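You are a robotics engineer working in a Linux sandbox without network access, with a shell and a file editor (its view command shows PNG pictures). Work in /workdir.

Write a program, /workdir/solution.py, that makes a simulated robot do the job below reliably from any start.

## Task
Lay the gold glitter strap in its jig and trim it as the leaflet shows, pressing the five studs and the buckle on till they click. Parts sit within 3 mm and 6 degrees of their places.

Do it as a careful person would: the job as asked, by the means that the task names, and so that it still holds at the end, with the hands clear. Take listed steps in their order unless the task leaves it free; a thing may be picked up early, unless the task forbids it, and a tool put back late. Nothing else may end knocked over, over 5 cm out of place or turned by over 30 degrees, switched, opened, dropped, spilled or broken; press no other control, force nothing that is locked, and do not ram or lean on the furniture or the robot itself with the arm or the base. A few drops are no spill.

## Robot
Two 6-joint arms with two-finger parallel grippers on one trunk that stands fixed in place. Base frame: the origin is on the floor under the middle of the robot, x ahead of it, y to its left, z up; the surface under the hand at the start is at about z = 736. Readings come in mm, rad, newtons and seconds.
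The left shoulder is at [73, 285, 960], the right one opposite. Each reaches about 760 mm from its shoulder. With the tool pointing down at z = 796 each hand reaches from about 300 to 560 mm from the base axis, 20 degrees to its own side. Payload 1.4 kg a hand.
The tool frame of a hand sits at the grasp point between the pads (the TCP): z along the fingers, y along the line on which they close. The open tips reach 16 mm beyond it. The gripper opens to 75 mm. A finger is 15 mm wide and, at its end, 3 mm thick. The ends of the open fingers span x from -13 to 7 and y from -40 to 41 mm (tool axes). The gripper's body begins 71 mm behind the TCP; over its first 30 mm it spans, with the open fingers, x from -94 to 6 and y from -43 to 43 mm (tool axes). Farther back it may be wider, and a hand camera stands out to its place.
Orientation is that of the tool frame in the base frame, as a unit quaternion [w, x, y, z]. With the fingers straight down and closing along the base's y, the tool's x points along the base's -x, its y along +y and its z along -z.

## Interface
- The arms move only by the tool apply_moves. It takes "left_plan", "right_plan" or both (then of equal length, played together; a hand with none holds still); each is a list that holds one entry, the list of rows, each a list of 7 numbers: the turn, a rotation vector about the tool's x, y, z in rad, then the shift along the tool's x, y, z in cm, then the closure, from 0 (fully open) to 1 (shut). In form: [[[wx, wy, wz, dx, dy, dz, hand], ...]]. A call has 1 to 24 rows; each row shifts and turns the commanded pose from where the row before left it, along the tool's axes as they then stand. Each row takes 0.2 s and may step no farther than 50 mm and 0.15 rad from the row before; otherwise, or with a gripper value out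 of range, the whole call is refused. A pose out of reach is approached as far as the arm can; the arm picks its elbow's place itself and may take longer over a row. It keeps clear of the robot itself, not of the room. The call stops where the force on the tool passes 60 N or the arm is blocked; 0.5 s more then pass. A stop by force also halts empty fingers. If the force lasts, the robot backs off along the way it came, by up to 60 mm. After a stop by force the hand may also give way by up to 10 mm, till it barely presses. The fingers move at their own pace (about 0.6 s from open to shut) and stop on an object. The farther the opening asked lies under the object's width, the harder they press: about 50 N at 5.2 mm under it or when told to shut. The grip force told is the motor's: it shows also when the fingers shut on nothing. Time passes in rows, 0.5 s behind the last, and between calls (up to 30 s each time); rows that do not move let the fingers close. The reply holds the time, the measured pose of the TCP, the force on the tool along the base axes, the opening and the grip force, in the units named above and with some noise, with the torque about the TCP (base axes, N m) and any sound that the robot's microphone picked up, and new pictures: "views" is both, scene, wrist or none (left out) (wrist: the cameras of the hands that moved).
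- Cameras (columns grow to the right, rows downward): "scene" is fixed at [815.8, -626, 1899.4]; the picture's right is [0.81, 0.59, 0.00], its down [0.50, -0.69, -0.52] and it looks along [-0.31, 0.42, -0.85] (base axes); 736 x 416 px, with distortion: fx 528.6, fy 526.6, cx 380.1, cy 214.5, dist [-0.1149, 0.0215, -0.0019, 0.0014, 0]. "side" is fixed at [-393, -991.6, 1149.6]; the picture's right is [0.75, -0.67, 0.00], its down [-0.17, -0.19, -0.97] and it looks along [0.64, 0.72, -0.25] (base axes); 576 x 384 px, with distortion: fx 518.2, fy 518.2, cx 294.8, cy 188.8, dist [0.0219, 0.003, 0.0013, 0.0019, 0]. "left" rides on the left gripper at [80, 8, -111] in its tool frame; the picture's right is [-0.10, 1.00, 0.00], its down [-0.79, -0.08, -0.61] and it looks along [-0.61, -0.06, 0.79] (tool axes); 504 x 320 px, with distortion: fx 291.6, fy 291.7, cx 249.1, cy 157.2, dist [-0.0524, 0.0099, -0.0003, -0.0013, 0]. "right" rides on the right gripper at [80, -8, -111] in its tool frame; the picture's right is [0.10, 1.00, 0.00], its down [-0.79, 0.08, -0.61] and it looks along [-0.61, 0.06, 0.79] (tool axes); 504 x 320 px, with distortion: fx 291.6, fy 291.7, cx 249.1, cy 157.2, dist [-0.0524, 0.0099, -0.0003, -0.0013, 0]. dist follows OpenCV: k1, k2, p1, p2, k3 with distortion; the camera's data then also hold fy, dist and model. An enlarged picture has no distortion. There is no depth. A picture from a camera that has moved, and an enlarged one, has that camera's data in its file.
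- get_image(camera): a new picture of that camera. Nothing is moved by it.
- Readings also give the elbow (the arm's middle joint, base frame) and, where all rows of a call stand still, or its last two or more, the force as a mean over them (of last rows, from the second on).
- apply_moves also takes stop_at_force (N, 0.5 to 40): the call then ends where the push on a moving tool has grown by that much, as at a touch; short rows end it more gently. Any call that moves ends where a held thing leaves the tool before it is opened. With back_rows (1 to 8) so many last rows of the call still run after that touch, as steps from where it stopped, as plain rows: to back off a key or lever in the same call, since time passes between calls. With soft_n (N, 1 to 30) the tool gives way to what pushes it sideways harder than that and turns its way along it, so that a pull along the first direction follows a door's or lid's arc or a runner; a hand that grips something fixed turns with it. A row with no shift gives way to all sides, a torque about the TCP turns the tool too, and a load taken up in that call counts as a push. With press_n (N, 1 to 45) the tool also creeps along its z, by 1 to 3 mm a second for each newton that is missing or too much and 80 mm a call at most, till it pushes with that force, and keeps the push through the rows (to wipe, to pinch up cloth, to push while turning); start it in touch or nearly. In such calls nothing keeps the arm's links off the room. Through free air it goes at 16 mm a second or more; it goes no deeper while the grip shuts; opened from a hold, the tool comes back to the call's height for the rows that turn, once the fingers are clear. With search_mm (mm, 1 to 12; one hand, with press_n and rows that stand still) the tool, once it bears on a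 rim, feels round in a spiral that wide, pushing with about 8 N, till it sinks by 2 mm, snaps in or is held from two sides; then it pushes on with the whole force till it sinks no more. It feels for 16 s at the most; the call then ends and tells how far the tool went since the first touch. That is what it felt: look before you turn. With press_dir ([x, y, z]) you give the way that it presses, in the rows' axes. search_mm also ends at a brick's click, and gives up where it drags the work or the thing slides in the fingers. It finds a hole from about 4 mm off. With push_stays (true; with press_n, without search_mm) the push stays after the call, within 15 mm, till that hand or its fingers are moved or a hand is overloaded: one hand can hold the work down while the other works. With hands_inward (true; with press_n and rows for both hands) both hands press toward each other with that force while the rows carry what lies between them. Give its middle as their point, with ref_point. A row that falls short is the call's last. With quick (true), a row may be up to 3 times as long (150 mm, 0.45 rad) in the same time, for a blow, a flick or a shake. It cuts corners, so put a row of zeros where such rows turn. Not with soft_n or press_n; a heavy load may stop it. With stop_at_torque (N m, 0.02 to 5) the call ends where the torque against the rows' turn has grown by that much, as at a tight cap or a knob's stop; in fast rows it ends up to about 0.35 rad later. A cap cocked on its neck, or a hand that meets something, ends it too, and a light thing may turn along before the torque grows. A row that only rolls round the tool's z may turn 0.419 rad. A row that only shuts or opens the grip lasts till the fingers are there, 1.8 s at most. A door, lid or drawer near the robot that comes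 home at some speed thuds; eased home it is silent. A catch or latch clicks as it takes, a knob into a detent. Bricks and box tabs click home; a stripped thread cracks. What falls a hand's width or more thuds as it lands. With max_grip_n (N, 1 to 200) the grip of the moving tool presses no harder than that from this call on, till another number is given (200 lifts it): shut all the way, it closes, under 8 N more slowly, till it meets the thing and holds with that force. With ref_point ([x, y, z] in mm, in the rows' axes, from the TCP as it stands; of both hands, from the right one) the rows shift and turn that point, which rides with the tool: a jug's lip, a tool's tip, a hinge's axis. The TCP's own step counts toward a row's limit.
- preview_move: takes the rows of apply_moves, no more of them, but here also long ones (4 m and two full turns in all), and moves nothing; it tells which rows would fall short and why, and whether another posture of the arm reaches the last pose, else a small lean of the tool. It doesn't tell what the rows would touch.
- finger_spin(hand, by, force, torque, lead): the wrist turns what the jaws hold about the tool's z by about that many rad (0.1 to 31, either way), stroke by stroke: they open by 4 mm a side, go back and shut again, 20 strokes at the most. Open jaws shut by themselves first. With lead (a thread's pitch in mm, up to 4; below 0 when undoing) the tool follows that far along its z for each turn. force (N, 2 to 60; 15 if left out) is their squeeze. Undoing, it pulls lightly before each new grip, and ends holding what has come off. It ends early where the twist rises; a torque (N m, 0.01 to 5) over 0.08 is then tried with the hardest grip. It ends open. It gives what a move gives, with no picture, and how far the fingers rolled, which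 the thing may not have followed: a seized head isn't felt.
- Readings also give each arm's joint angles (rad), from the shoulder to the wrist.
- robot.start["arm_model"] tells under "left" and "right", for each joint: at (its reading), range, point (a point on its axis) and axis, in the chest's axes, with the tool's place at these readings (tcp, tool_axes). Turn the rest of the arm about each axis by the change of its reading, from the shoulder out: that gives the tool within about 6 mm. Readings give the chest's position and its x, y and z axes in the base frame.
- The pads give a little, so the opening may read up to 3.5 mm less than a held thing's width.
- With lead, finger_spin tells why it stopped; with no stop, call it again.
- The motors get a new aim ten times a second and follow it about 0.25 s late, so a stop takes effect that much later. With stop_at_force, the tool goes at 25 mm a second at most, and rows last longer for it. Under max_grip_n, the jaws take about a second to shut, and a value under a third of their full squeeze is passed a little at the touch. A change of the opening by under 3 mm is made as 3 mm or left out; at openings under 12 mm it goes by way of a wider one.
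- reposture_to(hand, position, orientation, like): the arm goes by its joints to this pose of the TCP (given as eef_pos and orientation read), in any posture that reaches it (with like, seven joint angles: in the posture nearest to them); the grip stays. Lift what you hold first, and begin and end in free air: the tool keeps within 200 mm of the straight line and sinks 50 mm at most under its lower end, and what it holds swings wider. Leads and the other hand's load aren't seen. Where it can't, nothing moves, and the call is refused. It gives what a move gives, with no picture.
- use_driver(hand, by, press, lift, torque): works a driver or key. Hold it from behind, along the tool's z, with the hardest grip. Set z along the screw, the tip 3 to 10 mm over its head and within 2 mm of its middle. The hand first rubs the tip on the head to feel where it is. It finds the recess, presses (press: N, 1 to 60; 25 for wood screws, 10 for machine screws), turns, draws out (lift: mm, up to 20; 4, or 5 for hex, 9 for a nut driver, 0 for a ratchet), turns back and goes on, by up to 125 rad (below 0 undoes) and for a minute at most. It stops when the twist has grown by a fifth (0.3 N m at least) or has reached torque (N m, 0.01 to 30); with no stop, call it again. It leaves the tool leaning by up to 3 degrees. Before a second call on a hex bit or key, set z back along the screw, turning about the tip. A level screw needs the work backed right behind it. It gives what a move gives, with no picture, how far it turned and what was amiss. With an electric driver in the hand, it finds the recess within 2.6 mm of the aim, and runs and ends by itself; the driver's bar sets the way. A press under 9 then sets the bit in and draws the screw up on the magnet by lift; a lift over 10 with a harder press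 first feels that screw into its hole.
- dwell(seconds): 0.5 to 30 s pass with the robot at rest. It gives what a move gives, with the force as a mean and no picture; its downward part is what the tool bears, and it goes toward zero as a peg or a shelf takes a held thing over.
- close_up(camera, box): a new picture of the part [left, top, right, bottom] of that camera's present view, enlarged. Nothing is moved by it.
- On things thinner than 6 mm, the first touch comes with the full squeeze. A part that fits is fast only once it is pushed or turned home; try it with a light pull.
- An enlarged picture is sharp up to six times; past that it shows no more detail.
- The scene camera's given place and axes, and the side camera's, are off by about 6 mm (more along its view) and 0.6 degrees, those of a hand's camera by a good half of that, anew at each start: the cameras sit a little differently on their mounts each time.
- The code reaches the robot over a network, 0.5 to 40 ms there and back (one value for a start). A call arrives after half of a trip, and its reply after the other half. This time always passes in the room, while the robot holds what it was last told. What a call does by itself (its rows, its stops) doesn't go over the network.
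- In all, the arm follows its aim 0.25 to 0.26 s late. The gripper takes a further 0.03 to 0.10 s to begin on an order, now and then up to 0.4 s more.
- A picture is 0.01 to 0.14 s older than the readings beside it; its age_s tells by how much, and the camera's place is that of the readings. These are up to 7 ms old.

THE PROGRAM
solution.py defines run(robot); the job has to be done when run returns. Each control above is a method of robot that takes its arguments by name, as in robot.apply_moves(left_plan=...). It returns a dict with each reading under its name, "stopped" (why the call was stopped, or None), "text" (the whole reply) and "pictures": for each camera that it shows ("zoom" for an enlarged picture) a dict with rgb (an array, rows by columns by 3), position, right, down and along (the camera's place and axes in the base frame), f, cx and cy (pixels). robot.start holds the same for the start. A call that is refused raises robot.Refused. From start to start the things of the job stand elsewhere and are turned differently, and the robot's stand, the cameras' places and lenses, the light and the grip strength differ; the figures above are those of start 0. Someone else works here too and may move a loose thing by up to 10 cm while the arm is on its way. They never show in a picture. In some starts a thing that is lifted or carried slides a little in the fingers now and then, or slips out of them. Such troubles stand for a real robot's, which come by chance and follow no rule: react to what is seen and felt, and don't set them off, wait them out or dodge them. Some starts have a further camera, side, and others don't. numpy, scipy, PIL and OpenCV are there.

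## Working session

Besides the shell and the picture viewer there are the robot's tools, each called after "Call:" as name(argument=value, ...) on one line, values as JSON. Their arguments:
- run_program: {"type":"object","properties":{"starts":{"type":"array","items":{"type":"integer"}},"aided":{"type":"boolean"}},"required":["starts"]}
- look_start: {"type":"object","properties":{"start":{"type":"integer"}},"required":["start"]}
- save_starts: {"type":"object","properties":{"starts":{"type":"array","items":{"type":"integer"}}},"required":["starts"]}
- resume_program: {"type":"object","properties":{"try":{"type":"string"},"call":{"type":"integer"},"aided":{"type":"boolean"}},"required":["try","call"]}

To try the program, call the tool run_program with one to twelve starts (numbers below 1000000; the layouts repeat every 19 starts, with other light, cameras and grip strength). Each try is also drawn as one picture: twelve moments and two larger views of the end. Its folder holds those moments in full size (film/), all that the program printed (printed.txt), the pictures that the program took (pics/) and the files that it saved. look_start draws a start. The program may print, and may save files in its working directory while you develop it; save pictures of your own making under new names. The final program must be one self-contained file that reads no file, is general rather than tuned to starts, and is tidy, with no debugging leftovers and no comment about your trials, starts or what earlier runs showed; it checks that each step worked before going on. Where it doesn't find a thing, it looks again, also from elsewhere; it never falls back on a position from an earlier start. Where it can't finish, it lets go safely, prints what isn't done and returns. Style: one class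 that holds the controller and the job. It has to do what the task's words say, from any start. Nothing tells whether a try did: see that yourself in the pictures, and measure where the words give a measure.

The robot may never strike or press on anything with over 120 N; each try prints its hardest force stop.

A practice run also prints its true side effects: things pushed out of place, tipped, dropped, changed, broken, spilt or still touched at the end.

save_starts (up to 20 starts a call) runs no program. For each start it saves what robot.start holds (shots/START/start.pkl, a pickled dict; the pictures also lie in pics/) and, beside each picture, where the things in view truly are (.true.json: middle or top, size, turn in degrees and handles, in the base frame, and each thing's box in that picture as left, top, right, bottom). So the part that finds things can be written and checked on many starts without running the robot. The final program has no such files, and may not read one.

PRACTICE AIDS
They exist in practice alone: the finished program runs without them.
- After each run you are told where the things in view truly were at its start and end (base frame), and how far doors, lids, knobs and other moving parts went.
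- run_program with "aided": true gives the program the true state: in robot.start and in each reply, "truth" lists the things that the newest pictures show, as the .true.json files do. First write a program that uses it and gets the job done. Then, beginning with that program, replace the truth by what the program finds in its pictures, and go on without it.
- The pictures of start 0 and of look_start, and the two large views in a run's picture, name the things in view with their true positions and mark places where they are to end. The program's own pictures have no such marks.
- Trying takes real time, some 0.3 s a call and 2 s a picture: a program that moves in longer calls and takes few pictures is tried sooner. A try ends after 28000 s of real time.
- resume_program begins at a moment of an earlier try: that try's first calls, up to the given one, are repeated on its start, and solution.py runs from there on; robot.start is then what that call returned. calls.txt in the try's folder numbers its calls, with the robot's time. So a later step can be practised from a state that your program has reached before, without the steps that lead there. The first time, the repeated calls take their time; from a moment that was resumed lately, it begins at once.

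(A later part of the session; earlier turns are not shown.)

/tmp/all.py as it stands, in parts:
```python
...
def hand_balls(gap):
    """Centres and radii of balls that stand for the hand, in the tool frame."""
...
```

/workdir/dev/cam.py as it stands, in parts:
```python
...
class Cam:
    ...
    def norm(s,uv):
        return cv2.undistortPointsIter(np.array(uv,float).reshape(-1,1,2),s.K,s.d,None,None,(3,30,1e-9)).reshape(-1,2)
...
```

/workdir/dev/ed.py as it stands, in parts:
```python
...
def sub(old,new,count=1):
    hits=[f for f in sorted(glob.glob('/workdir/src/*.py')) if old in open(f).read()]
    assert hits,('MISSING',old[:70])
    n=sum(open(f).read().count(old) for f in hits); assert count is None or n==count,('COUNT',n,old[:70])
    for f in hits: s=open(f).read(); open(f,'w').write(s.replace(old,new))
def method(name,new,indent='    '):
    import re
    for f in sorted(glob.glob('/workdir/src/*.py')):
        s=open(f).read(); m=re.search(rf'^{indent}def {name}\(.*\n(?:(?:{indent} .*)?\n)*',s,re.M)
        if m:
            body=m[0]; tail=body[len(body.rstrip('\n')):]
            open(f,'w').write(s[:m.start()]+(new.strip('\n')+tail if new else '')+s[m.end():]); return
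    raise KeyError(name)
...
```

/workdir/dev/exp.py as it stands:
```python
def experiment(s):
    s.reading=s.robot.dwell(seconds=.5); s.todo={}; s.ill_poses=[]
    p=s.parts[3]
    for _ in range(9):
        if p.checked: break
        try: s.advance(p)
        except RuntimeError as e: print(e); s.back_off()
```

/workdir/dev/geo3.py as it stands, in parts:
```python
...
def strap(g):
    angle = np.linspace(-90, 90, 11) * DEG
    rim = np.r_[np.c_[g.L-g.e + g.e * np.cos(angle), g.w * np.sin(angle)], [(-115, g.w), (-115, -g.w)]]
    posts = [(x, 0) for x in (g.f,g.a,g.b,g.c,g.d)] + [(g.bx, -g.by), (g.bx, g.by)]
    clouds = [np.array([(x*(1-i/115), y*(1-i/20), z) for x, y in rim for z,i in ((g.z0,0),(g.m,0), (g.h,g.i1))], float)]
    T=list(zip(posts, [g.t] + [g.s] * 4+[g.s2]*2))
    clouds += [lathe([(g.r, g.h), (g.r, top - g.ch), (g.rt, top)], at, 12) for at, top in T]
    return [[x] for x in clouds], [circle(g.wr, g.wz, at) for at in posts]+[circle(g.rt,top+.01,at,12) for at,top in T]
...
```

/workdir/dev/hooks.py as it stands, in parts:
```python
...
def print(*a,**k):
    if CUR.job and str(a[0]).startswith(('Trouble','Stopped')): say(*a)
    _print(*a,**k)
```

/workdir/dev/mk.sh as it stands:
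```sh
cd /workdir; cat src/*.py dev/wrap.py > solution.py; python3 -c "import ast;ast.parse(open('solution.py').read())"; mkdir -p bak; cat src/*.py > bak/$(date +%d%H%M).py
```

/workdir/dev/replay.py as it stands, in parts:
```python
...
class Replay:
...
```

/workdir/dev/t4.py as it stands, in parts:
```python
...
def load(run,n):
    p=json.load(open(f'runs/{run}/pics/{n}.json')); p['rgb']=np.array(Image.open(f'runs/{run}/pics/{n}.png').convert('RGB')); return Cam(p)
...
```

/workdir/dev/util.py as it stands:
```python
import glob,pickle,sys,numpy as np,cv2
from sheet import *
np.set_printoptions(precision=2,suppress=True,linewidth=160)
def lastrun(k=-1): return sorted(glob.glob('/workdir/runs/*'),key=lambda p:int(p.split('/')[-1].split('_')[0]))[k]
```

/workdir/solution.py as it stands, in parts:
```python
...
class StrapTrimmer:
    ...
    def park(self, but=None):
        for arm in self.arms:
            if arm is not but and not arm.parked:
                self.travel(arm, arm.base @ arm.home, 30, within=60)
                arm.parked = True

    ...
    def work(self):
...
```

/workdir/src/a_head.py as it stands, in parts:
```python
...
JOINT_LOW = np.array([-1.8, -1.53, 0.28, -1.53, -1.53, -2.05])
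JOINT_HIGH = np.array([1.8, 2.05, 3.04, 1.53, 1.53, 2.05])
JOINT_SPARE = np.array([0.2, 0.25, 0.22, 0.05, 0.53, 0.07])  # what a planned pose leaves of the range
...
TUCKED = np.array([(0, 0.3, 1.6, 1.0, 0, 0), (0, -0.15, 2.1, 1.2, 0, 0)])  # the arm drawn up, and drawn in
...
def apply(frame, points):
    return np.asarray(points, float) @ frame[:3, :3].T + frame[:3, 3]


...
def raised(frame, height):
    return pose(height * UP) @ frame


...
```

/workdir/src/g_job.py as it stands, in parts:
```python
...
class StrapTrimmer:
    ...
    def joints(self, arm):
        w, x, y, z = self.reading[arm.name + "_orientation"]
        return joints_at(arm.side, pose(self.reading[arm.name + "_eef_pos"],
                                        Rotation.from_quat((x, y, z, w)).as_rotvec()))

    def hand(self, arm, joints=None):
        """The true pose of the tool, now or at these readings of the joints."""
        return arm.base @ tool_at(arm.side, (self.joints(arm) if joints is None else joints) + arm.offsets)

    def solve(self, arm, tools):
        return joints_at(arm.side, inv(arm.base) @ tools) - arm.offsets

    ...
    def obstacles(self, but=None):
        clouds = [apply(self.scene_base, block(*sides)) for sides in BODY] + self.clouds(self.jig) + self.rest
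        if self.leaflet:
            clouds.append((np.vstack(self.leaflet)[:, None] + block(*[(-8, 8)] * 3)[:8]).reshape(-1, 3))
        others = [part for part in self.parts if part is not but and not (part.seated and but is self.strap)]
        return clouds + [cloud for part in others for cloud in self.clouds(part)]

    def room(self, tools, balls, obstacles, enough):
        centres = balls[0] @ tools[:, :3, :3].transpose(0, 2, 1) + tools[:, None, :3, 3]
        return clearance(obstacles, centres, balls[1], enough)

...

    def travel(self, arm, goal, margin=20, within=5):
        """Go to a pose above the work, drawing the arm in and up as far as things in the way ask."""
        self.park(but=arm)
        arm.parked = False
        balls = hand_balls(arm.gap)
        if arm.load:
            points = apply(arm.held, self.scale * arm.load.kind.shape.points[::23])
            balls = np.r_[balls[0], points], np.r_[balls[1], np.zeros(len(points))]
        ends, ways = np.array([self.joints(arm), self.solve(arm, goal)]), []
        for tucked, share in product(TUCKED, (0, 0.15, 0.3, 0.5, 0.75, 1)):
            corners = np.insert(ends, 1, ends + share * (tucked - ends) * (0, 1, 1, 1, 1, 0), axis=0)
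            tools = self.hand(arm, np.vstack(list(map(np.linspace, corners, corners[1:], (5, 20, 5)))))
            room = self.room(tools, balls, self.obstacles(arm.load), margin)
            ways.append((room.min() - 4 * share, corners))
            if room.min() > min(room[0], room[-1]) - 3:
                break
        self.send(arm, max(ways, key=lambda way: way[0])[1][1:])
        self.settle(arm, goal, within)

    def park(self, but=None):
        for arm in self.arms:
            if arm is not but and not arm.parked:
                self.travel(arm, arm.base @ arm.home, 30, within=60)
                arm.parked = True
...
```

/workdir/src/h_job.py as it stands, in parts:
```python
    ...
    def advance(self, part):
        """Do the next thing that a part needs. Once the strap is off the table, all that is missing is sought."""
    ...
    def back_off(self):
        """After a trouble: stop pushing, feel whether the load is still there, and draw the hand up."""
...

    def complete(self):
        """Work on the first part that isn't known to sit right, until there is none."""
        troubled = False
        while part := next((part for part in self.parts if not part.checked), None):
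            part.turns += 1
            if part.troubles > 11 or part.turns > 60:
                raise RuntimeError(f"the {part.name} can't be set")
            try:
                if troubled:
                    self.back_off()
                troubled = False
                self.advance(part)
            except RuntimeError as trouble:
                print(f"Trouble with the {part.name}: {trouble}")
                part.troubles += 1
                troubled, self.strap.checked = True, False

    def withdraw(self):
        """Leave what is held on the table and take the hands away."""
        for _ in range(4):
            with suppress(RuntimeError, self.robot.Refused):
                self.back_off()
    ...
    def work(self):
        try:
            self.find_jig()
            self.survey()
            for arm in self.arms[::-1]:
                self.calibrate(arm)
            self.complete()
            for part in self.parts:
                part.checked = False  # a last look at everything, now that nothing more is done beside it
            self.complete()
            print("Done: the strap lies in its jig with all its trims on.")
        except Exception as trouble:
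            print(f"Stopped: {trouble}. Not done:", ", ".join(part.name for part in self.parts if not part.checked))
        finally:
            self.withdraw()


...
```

```bash
cd /workdir/dev && cat pic.py track.py calls.py ed.py; python3 calls.py 043_start55 594 624
```

```text
# python3 dev/pic.py RUN n.. : the pictures of these calls -> dev/a.png
from replay import *
d=rundir(sys.argv[1]); s,L=pickle.load(open(d+'/log.pkl','rb'))
P=sorted(glob.glob(d+'/pics/*_zoom.png'),key=lambda p:int(os.path.basename(p).split('_')[0]))
I=[i+1 for i,l in enumerate(L) if 'zoom' in l[2]['pictures']]; N=[int(n) for n in sys.argv[2:] if int(n) in I]
sheet([cv2.resize(np.array(Image.open(P[I.index(n)]).convert('RGB')),(504,320)) for n in N],3,labels=list(map(str,N)))
import pickle,sys,glob
d=sorted(glob.glob('/workdir/runs/*'+sys.argv[1]))[-1]
s,L=pickle.load(open(d+'/log.pkl','rb')); last={}
for i,(n,k,o) in enumerate(L):
    T=[t for t in o.get('truth') or [] if sys.argv[2] in t['name']]
    c=[([round(x) for x in t['centre']],t['tilt']) for t in T]
    if T and c!=last and int(sys.argv[3])<=i+1<=int(sys.argv[4]): print(i+1,c); last=c
# python3 dev/calls.py RUN a b : raw readings of calls a..b (1-based count as in trace)
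from replay import *
d=rundir(sys.argv[1]); s,L=pickle.load(open(d+'/log.pkl','rb'))
for i in range(int(sys.argv[2]),int(sys.argv[3])+1):
    n,k,o=L[i-1]
    if n=='apply_moves':
        a=[x for x in k if x.endswith('_plan')][0][:-5]
        print(i,a[0],len(k[a+'_plan'][0]),np.array(o[a+'_eef_pos']),np.array(o[a+'_ft_force']),o[a+'_finger_gap'],round(75*(1-k[a+'_plan'][0][-1][6]),1),o[a+'_grasp_force'],o.get('heard',''))
import glob
def sub(old,new,count=1):
    hits=[f for f in sorted(glob.glob('/workdir/src/*.py')) if old in open(f).read()]
    assert hits,('MISSING',old[:70])
    n=sum(open(f).read().count(old) for f in hits); assert count is None or n==count,('COUNT',n,old[:70])
    for f in hits: s=open(f).read(); open(f,'w').write(s.replace(old,new))
def method(name,new,indent='    '):
    import re
    for f in sorted(glob.glob('/workdir/src/*.py')):
        s=open(f).read(); m=re.search(rf'^{indent}def {name}\(.*\n(?:(?:{indent} .*)?\n)*',s,re.M)
        if m:
            body=m[0]; tail=body[len(body.rstrip('\n')):]
            open(f,'w').write(s[:m.start()]+(new.strip('\n')+tail if new else '')+s[m.end():]); return
    raise KeyError(name)
def func(name,new): method(name,new,'')
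596 l 24 [392.3 444.5 926. ] [3.6 0.8 1.2] 75.0 75.0 0.1 
597 l 17 [202.3 553.6 978.4] [2.9 2.3 1.2] 75.0 75.0 0.1 
598 r 24 [ 452.5 -485.8  929. ] [-3.7  1.9 -0.8] 75.0 75.0 0.1 
599 r 24 [ 609.9 -210.2  850.5] [-1.5 -0.7  0.1] 75.0 75.0 0.0 
600 r 11 [607.6 -61.9 810. ] [-1.7 -0.8  0.7] 75.0 75.0 0.2 
603 r 5 [604.3 -64.6 771.3] [ 4.7  2.4 -1.5] 48.0 48.4 0.0 
604 r 3 [606.6 -63.3 781.9] [ 2.3  1.4 -1.2] 48.0 48.4 0.0 
606 r 2 [609.6 -62.  777.4] [2.8 1.3 0.4] 48.0 48.4 0.1 
607 r 3 [605.6 -64.1 764.5] [1.5 1.3 1.1] 48.0 48.4 0.0 
608 r 2 [604.2 -65.1 764. ] [-0.9 -0.9 -0.5] 48.0 48.4 0.2 
609 r 2 [606.6 -64.1 767.5] [ 3.7  1.2 -0.3] 48.0 48.4 0.0 
611 r 2 [605.1 -64.5 763.4] [ 1.7  0.8 -0.4] 48.0 48.4 0.1 
612 r 3 [605.  -64.8 763.2] [-0.4  0.1  0.2] 33.3 0.0 53.2 
613 r 10 [603.  -67.7 803.6] [-6.2 -3.3 -1.9] 33.3 0.0 52.8 
615 r 24 [395.7  87.9 794.7] [ 2.4  2.9 -0.9] 33.3 0.0 52.9 
616 r 5 [354.1 102.9 796.3] [ 2.   3.  -1.5] 33.3 0.0 53.1 
617 r 3 [353.6 102.8 807.1] [-0.5 -0.4  1. ] 33.3 0.0 53.0 
618 r 4 [361.9 113.5 807.4] [-1.2 -2.2  5.9] 33.3 0.0 52.8 
619 r 2 [361.4 113.5 806.2] [-3.4 -4.9 11.2] 33.3 0.0 52.8 
620 r 2 [361.5 113.5 804.7] [-6.1 -7.9 16.6] 33.3 0.0 52.9 
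621 r 6 [362.9 113.1 808.1] [-0.1  0.   4. ] 33.3 0.0 52.6 
622 r 10 [362.1 110.5 849.5] [-1.3 -2.5 -2.2] 33.3 0.0 52.9 
624 r 20 [ 574.8 -177.1  811.2] [-5.5 -0.9 -0.1] 33.3 0.0 52.4 
```

```bash
cd /workdir/dev && cat replay.py smoke.py state.py; python3 track.py 043_start55 glitter 595 650
```

```text
import sys,glob,pickle,os
from util import *
from PIL import Image
class End(BaseException): pass
class Replay:
    class Refused(Exception): pass
    def __init__(s,d,stop=10**9):
        s.start,s.L=pickle.load(open(d+'/log.pkl','rb')); s.log=[]; s.stop=stop; s.truth=s.start.get('truth')
        s.P=iter(sorted(glob.glob(d+'/pics/*_zoom.png'),key=lambda p:int(os.path.basename(p).split('_')[0])))
    def __getattr__(s,n):
        def f(**kw):
            if len(s.log)>=min(len(s.L),s.stop): raise End
            m,k,o=s.L[len(s.log)]; s.log.append(1)
            if m!=n: print('diverged at',len(s.log)); raise End
            s.truth=o.get('truth') or s.truth
            if 'zoom' in o['pictures']: o={**o,'pictures':{'zoom':{**o['pictures']['zoom'],'rgb':np.array(Image.open(next(s.P)).convert('RGB'))}}}
            return o
        return f
def rundir(a): return sorted(glob.glob(f'/workdir/runs/*{a}' if '_' in a else f'/workdir/runs/*_start{a}'))[-1]
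def replay(d,stop=10**9,want=1):
    G={}; src=open(d+'/solution.py').read()
    if os.path.exists(d+'/hooks.py'): src=src.replace('/workdir/dev/hooks.py',d+'/hooks.py')
    exec(src,G); G['CUR'].replay=want; job=G['Dev'](Replay(d,stop))
    try: job.work()
    except (End,RuntimeError): pass
    return G,job
def overlay(G,l,frame=None):
    out=[]
    for v in l.views:
        im=v.rgb.copy(); im[v.cover>0]=im[v.cover>0]*.6+(0,0,50)
        e=G['outline'](v,l.shape,l.fit.frame if frame is None else frame,l.scale,2000)
        for p in e.pixels.round().astype(int): im[p[1]:p[1]+2,p[0]:p[0]+2]=(255,0,255)
        out.append(im if im.shape[1]<600 else cv2.resize(im,(504,320),interpolation=cv2.INTER_AREA))
    return out
if __name__=='__main__':
    N=list(map(int,sys.argv[2:])); G,job=replay(rundir(sys.argv[1]),max(N),N); ims=[];lab=[]
    for l in G['FITS']:
        if int(l.tag.split()[0]) in N:
            for im in overlay(G,l): ims.append(im); lab.append(l.tag)
    sheet(ims,3,labels=lab)
# run the CURRENT solution.py against a recorded log till it diverges (catches plain coding errors)
from replay import *
import traceback
d=rundir(sys.argv[1]); G={}; exec(compile(open('/workdir/solution.py').read(),'/workdir/solution.py','exec'),G); G['CUR'].replay=[-1]
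class Loose(Replay):
    def __getattr__(s,n):
        g=Replay.__getattr__(s,n)
        def f(**kw):
            key=(n,kw.get('camera') or [k for k in kw if 'plan' in k or k=='hand'][0])
            if len(s.log)>=len(s.L): raise End
            m,k,_=s.L[len(s.log)]
            if key[1]=='scene' and k.get('camera')!='scene': return C[key+tuple(kw['box'])]
            if m!=n and key in C: return C[key]
            C[key]=C[key+tuple(kw.get('box',()))]=g(**kw); return C[key]
        return f
C={}; job=G['Dev'](Loose(d,int(sys.argv[2])))
try: job.work()
except End: pass
print(len(job.robot.log),*job.brief)
# python3 dev/state.py RUN n1 n2.. : dump job state after call n (next call should be a picture) -> dev/states/RUN_time.pkl
from replay import *
d=rundir(sys.argv[1]); N=list(map(int,sys.argv[2:])); os.makedirs('/workdir/dev/states',exist_ok=True)
G={}; src=open(d+'/solution.py').read().replace('/workdir/dev/hooks.py',d+'/hooks.py'); exec(src,G)
class R(Replay):
    def __getattr__(s,n):
        g=Replay.__getattr__(s,n)
        def f(**kw):
            if len(s.log) in N:
                t=s.L[len(s.log)-1][2].get('time_s'); print(len(s.log),t,'next',n)
                pickle.dump((s.start,{k:v for k,v in vars(job).items() if k!='robot'}),open(f'/workdir/dev/states/{os.path.basename(d)}_{len(s.log)}.pkl','wb'))
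            return g(**kw)
        return f
job=G['Dev'](R(d,max(N)+1))
try: job.work()
except End: pass
595 [([477, 92, 772], 0)]
615 [([396, 114, 763], 8)]
616 [([384, 127, 762], 7)]
618 [([387, 130, 763], 7)]
620 [([388, 130, 762], 7)]
621 [([388, 131, 763], 7)]
```

```bash
cd /workdir/dev && cat > t43.py <<'EOF'
# collect all travels of some runs: state needed to re-plan offline
from replay import *
from multiprocessing import Pool
def one(d):
    G={}; src=open(d+'/solution.py').read().replace('/workdir/dev/hooks.py',d+'/hooks.py'); exec(src,G); G['CUR'].replay=[-1]
    out=[]
    class D(G['Dev']):
        def travel(s,arm,goal,margin=20,within=5):
            s.park(but=arm)
            out.append((os.path.basename(d),len(s.robot.log),s.arms.index(arm) if False else int(arm.side<0),goal,margin,pickle.dumps({k:(v if k!='reading' else {a:b for a,b in v.items() if a!='pictures'}) for k,v in vars(s).items() if k!='robot'})))
            return super().travel(arm,goal,margin,within)
    job=D(Replay(d))
    try: job.work()
    except End: pass
    return out
if __name__=='__main__':
    D=sorted(glob.glob('/workdir/runs/043_start*'))
    with Pool(4) as p: R=sum(p.map(one,D),[])
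    pickle.dump(R,open('/workdir/dev/travels.pkl','wb')); print(len(R))
EOF
nproc; time python3 t43.py 2>&1 | tail -20; ls -la travels.pkl
```

```text
2
Still running in the background as job /tmp/bash_jobs.1000/5e5ed4f6d1f8 (pid 10279).
```

```bash
cat /tmp/bash_jobs.1000/5e5ed4f6d1f8/stdout; ps aux --sort=-%cpu | head -8 | cut -c1-150; free -m
```

```text
2
USER       PID %CPU %MEM    VSZ   RSS TTY      STAT START   TIME COMMAND
root         1  0.4  0.3  66048 14096 ?        S<Ll 02:25   2:04 /process_api --firecracker-init --addr 0.0.0.0:2024 --max-ws-buffer-size 32768 --bloc
root       406  0.3  0.0      0     0 ?        I    02:25   1:42 [kdamond.0]
               total        used        free      shared  buff/cache   available
Mem:            3984        2359        1235          13         658        1625
Swap:              0           0           0
```

```bash
cd /workdir/dev && tail -8 /tmp/bash_jobs.1000/5e5ed4f6d1f8/stdout; cat > t44.py <<'EOF'
import pickle,glob,time,sys
exec(''.join(open(f).read() for f in sorted(glob.glob('/workdir/src/*.py'))))
np.set_printoptions(precision=0,suppress=True,linewidth=200)
R=pickle.load(open('travels.pkl','rb')); out=[]
for name,n,side,goal,margin,st in R:
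    s=object.__new__(StrapTrimmer); vars(s).update(pickle.loads(st)); arm=s.arms[side]
    balls=hand_balls(arm.gap)
    if arm.load:
        points = apply(arm.held, s.scale * arm.load.kind.shape.points[::23])
        balls = np.r_[balls[0], points], np.r_[balls[1], np.zeros(len(points))]
    ends=np.array([s.joints(arm), s.solve(arm, goal)]); ways=[]; obs=s.obstacles(arm.load); t=time.time()
    for tucked, share in product(TUCKED, (0, 0.15, 0.3, 0.5, 0.75, 1)):
        corners = np.insert(ends, 1, ends + share * (tucked - ends) * (0, 1, 1, 1, 1, 0), axis=0)
        r=[]
        for cnt in ((5,20,5),(10,50,10)):
            tools = s.hand(arm, np.vstack(list(map(np.linspace, corners, corners[1:], cnt))))
            r.append(s.room(tools, balls, obs, margin))
        ways.append((share,r[0],r[1],tools))
    out.append((name,n,margin,arm.load and arm.load.name,ways,time.time()-t))
pickle.dump(out,open('ways.pkl','wb')); print(np.mean([o[-1] for o in out]))
EOF
time python3 t44.py
```

```text
Done: the strap lies in its jig with all its trims on.
Done: the strap lies in its jig with all its trims on.
Done: the strap lies in its jig with all its trims on.
Done: the strap lies in its jig with all its trims on.
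Trouble with the buckle: something keeps the hand from its place
Done: the strap lies in its jig with all its trims on.
668
-rw-r--r-- 1 agent agent 953859641 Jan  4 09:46 travels.pkl
0.08038256803672471
real	0m55.978s
user	0m55.478s
sys	0m0.632s
```

```bash
cd /workdir/dev && cat > t45.py <<'EOF'
import pickle,numpy as np
from numpy.linalg import norm
np.set_printoptions(precision=0,suppress=True,linewidth=220)
W=pickle.load(open('ways.pkl','rb')); ch=0; L0=L1=0
for name,n,margin,load,ways,_ in W:
    c=[]
    for i,(sh,r,_,_) in enumerate(ways):
        c.append(r.min()-4*sh)
        if r.min()>min(r[0],r[-1])-3: break
    old=int(np.argmax(c)); cost=[]; mid=[]; ln=[]
    for sh,_,r,T in ways:
        ds=norm(np.gradient(T[:,:3]*(40,40,40,1),axis=0),axis=(1,2)); cost.append(np.exp(-5*r/margin)@ds); ln.append(ds.sum())
        far=norm(T[:,None,:3,3]-T[[0,-1],:3,3],axis=2).min(1)>40; mid.append(r[far].min() if far.any() else margin)
    new=int(np.argmin(cost)); ch+=new!=old; L0+=ln[old]; L1+=ln[new]
    if min(mid[old],mid[new])<.3*margin or ways[new][0]>.4 and new!=old: print(name[4:],n,margin,load,'ends',ways[0][1][[0,-1]],'old',old,round(mid[old]),round(ways[old][2].min()),'new',new,round(mid[new]),round(ways[new][2].min()))
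print(ch,len(W),L0,L1)
EOF
python3 t45.py
```

```text
start1 63 30 None ends [30. 30.] old 0 30 30 new 9 30 30
start38 32 45 None ends [45. 45.] old 4 45 45 new 3 41 41
start47 56 30 None ends [30. 30.] old 0 30 30 new 9 30 30
start53 48 45 None ends [45. 41.] old 5 45 35 new 4 45 33
start53 70 45 None ends [45. 45.] old 4 45 45 new 3 35 35
start53 516 20 None ends [20. 20.] old 5 20 20 new 9 20 20
start55 614 20 buckle ends [20.  7.] old 0 -1 -1 new 1 15 -5
start8 160 20 large white ring ends [ 5. 11.] old 0 3 3 new 1 15 5
84 668 212100.48894372114 209224.5977706564
```

```bash
cd /workdir/dev && cat > t46.py <<'EOF'
import pickle,numpy as np
np.set_printoptions(precision=0,suppress=True,linewidth=260)
W=pickle.load(open('ways.pkl','rb'))
for name,n,margin,load,ways,_ in W:
    if (name[4:],n) in (('start55',614),):
        for sh,_,r,T in ways: print(sh,r[::2].round().astype(int)); 
        for k in (0,1,2): print(ways[k][3][::6,:3,3].T)
        print(ways[0][3][-1].round(2)*100)
EOF
python3 t46.py
```

```text
0 [20 20 20 20 20 20 20 20 20 20 20 20 20 20 17 13  7  3  3  3  1 -1 -1  2 11 20 20 20 20 13  7  7  7  7  7]
0.15 [20 20 20 20 20 20 20 20 20 20 20 20 20 20 20 20 20 20 20 18 15 16 20 20 20 20 20 20 11  0 -5 -2  0  3  6]
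0.3 [ 20  20  20  20  20  20  20  20  20  20  20  20  20  20  20  20  20  20  20  20  20  20  20  20  20  20  17   7  -3 -13 -18 -12  -7  -1   5]
0.5 [ 20  20  20  20  20  20  20  20  20  20  20  20  20  20  20  20  20  20  20  20  20  20  20  20  18  18  18  17  17  17  16  -6 -16  -7   3]
0.75 [ 20  20  20  20  20  20  20  20  20  20  20  20  20  20  20  20  20  20  20  20  20  20  20  20  20  20  20  20  20  20  20  20   0 -14   0]
1 [ 20  20  20  20  20  20  20  20  20  20  20  20  20  20  20  20  20  20  20  20  20  20  20  20  20  20  20  20  20  20  20  20  20 -17  -2]
0 [20 20 20 20 20 20 20 20 20 20 20 20 20 20 17 13  7  3  3  3  1 -1 -1  2 11 20 20 20 20 13  7  7  7  7  7]
0.15 [ 20  20  20  20  20  20  20  20  20  20  20  20  20  20  20  20  20  20  20  20  20  20  20  20  20  20  20   9  -1 -11 -17 -11  -6  -1   5]
0.3 [ 20  20  20  20  20  20  20  20  20  20  20  20  20  20  20  20  20  20  20  20  20  20  20  19  10   1  -2  -3  -3  -4  -5 -22 -19  -8   2]
0.5 [ 20  20  20  20  20  20  20  20  20  20  20  20  20  20  20  20  20  20  20  20  20  20  20  20  20  20  20  20  20  20  20  17 -10 -19  -1]
0.75 [ 20  20  20  20  20  20  20  20  20  20  20  20  20  20  20  20  20  20  20  20  20  20  20  20  19  13   7   5   5  -1  -2  20  20 -17  -6]
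1 [ 20  20  20  20  20  20  20  18  17  17  17  17  15  12  10  10   9   6   5   5   5   5   5   5   5   5   5   5   5   5   5  -1  20   4 -10]
[[ 173.  173.  162.  131.  103.   78.   56.   37.   21.    8.    0.    0.]
 [ 124.  124.  117.   93.   66.   38.    8.  -23.  -56.  -89. -116. -116.]
 [  59.   59.   59.   60.   61.   62.   63.   63.   64.   64.   64.   64.]]
[[ 173.  174.  164.  135.  107.   83.   61.   42.   26.   13.    5.    2.]
 [ 124.  109.   93.   69.   43.   16.  -13.  -43.  -75. -106. -133. -122.]
 [  59.   78.   88.   88.   88.   88.   88.   88.   88.   87.   87.   71.]]
[[ 173.  176.  168.  140.  113.   89.   68.   49.   33.   20.   11.    3.]
 [ 124.   91.   65.   42.   17.   -9.  -36.  -65.  -95. -125. -151. -127.]
 [  59.   97.  115.  115.  114.  114.  113.  112.  111.  110.  109.   79.]]
[[    -0.   -100.     -0.     20.]
 [   -87.      0.     50. -11627.]
 [   -50.      0.    -87.   6391.]
 [     0.      0.      0.    100.]]
```

```bash
cd /workdir/dev && python3 - <<'EOF'
from ed import *
method('travel','''
    def travel(self, arm, goal, margin=20, within=5):
        """Go to a pose above the work, raising the hand or drawing the arm in as far as things in the way ask."""
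        self.park(but=arm)
        arm.parked = False
        balls, obstacles = hand_balls(arm.gap), self.obstacles(arm.load)
        if arm.load:
            points = apply(arm.held, self.scale * arm.load.kind.shape.points[::23])
            balls = np.r_[balls[0], points], np.r_[balls[1], np.zeros(len(points))]

        def risk(corners):
            path = np.vstack(list(map(np.linspace, corners, corners[1:], (10, 50, 10))))
            room = self.room(self.hand(arm, path), balls, obstacles, margin)
            return np.exp(-5 * room / margin) @ norm(np.gradient(path, axis=0), axis=1)

        ends = np.array([self.joints(arm), self.solve(arm, goal)])
        detours = [ends + share * (tucked - ends) * (0, 1, 1, 1, 1, 0)
                   for tucked, share in product(TUCKED, (0, 0.15, 0.3, 0.5, 0.75, 1))]
        detours += [np.clip(self.solve(arm, raised(self.hand(arm, ends), rise)),
                            JOINT_LOW + JOINT_SPARE, JOINT_HIGH - JOINT_SPARE) for rise in (30, 60)]
        self.send(arm, min((np.insert(ends, 1, detour, axis=0) for detour in detours), key=risk)[1:])
        self.settle(arm, goal, within)
''')
method('complete','''
    def complete(self):
        """Go through all parts in their order, till each is seen to sit right; whether that took only looks."""
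        for part in self.parts:
            part.checked = False
        steps, troubled = 0, False
        while part := next((part for part in self.parts if not part.checked), None):
            steps, part.turns = steps + 1, part.turns + 1
            if part.troubles > 11 or part.turns > 60:
                raise RuntimeError(f"the {part.name} can't be set")
            try:
                if troubled:
                    self.back_off()
                troubled = False
                self.advance(part)
            except RuntimeError as trouble:
                print(f"Trouble with the {part.name}: {trouble}")
                part.troubles += 1
                troubled, self.strap.checked = True, False
        return steps == len(self.parts)
''')
sub('''            self.complete()
            for part in self.parts:
                part.checked = False  # a last look at everything, now that nothing more is done beside it
            self.complete()
''','''            if not any(self.complete() for _ in range(7)):  # work on one part may disturb those before it
                raise RuntimeError("the parts keep disturbing each other")
''')
EOF
cat > t44.py <<'EOF'
import pickle,glob,time,sys
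exec(''.join(open(f).read() for f in sorted(glob.glob('/workdir/src/*.py'))))
np.set_printoptions(precision=0,suppress=True,linewidth=200)
R=pickle.load(open('travels.pkl','rb')); import collections; C=collections.Counter(); t=time.time()
class J(StrapTrimmer):
    def park(s,but): pass
    def settle(s,*a): pass
    def room(s,T,*a): r=super().room(T,*a); s.rooms.append((r,T)); return r
    def send(s,arm,p): s.p=p
for name,n,side,goal,margin,st in R:
    s=object.__new__(J); vars(s).update(pickle.loads(st)); arm=s.arms[side]; s.rooms=[]; s.travel(arm,goal,margin)
    k=int(np.argmin([np.abs(T[10]-s.hand(arm,s.p[0])).sum()+np.abs(T[60]-s.hand(arm,s.p[1])).sum() for r,T in s.rooms])); C[k]+=1; r,T=s.rooms[k]
    far=norm(T[:,None,:3,3]-T[[0,-1],:3,3],axis=2).min(1)>40; mid=r[far].min() if far.any() else margin
    if mid<.5*margin or r.min()<min(r[0],r[-1],.5*margin)-1: print(name[4:],n,margin,arm.load and arm.load.name,r[[0,-1]],k,round(mid),round(r.min()))
print(sorted(C.items()),(time.time()-t)/len(R))
EOF
time python3 t44.py
```

```text
[(0, 564), (1, 46), (2, 2), (3, 4), (4, 5), (7, 13), (8, 1), (12, 23), (13, 10)] 0.059338833043675224
real	0m40.663s
user	0m40.130s
sys	0m0.612s
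```

```bash
cd /workdir/dev && rm travels.pkl ways.pkl && python3 - <<'EOF'
from ed import *
sub('the parts keep disturbing each other','no look finds all parts right at once')
EOF
cd .. && sh dev/mk.sh && df -h . | tail -1 && du -sh runs && awk 'length>120{print FILENAME": "FNR}' src/*.py
```

```text
/dev/vda        252G  8.0G   74G  10% /
6.0G	runs
```

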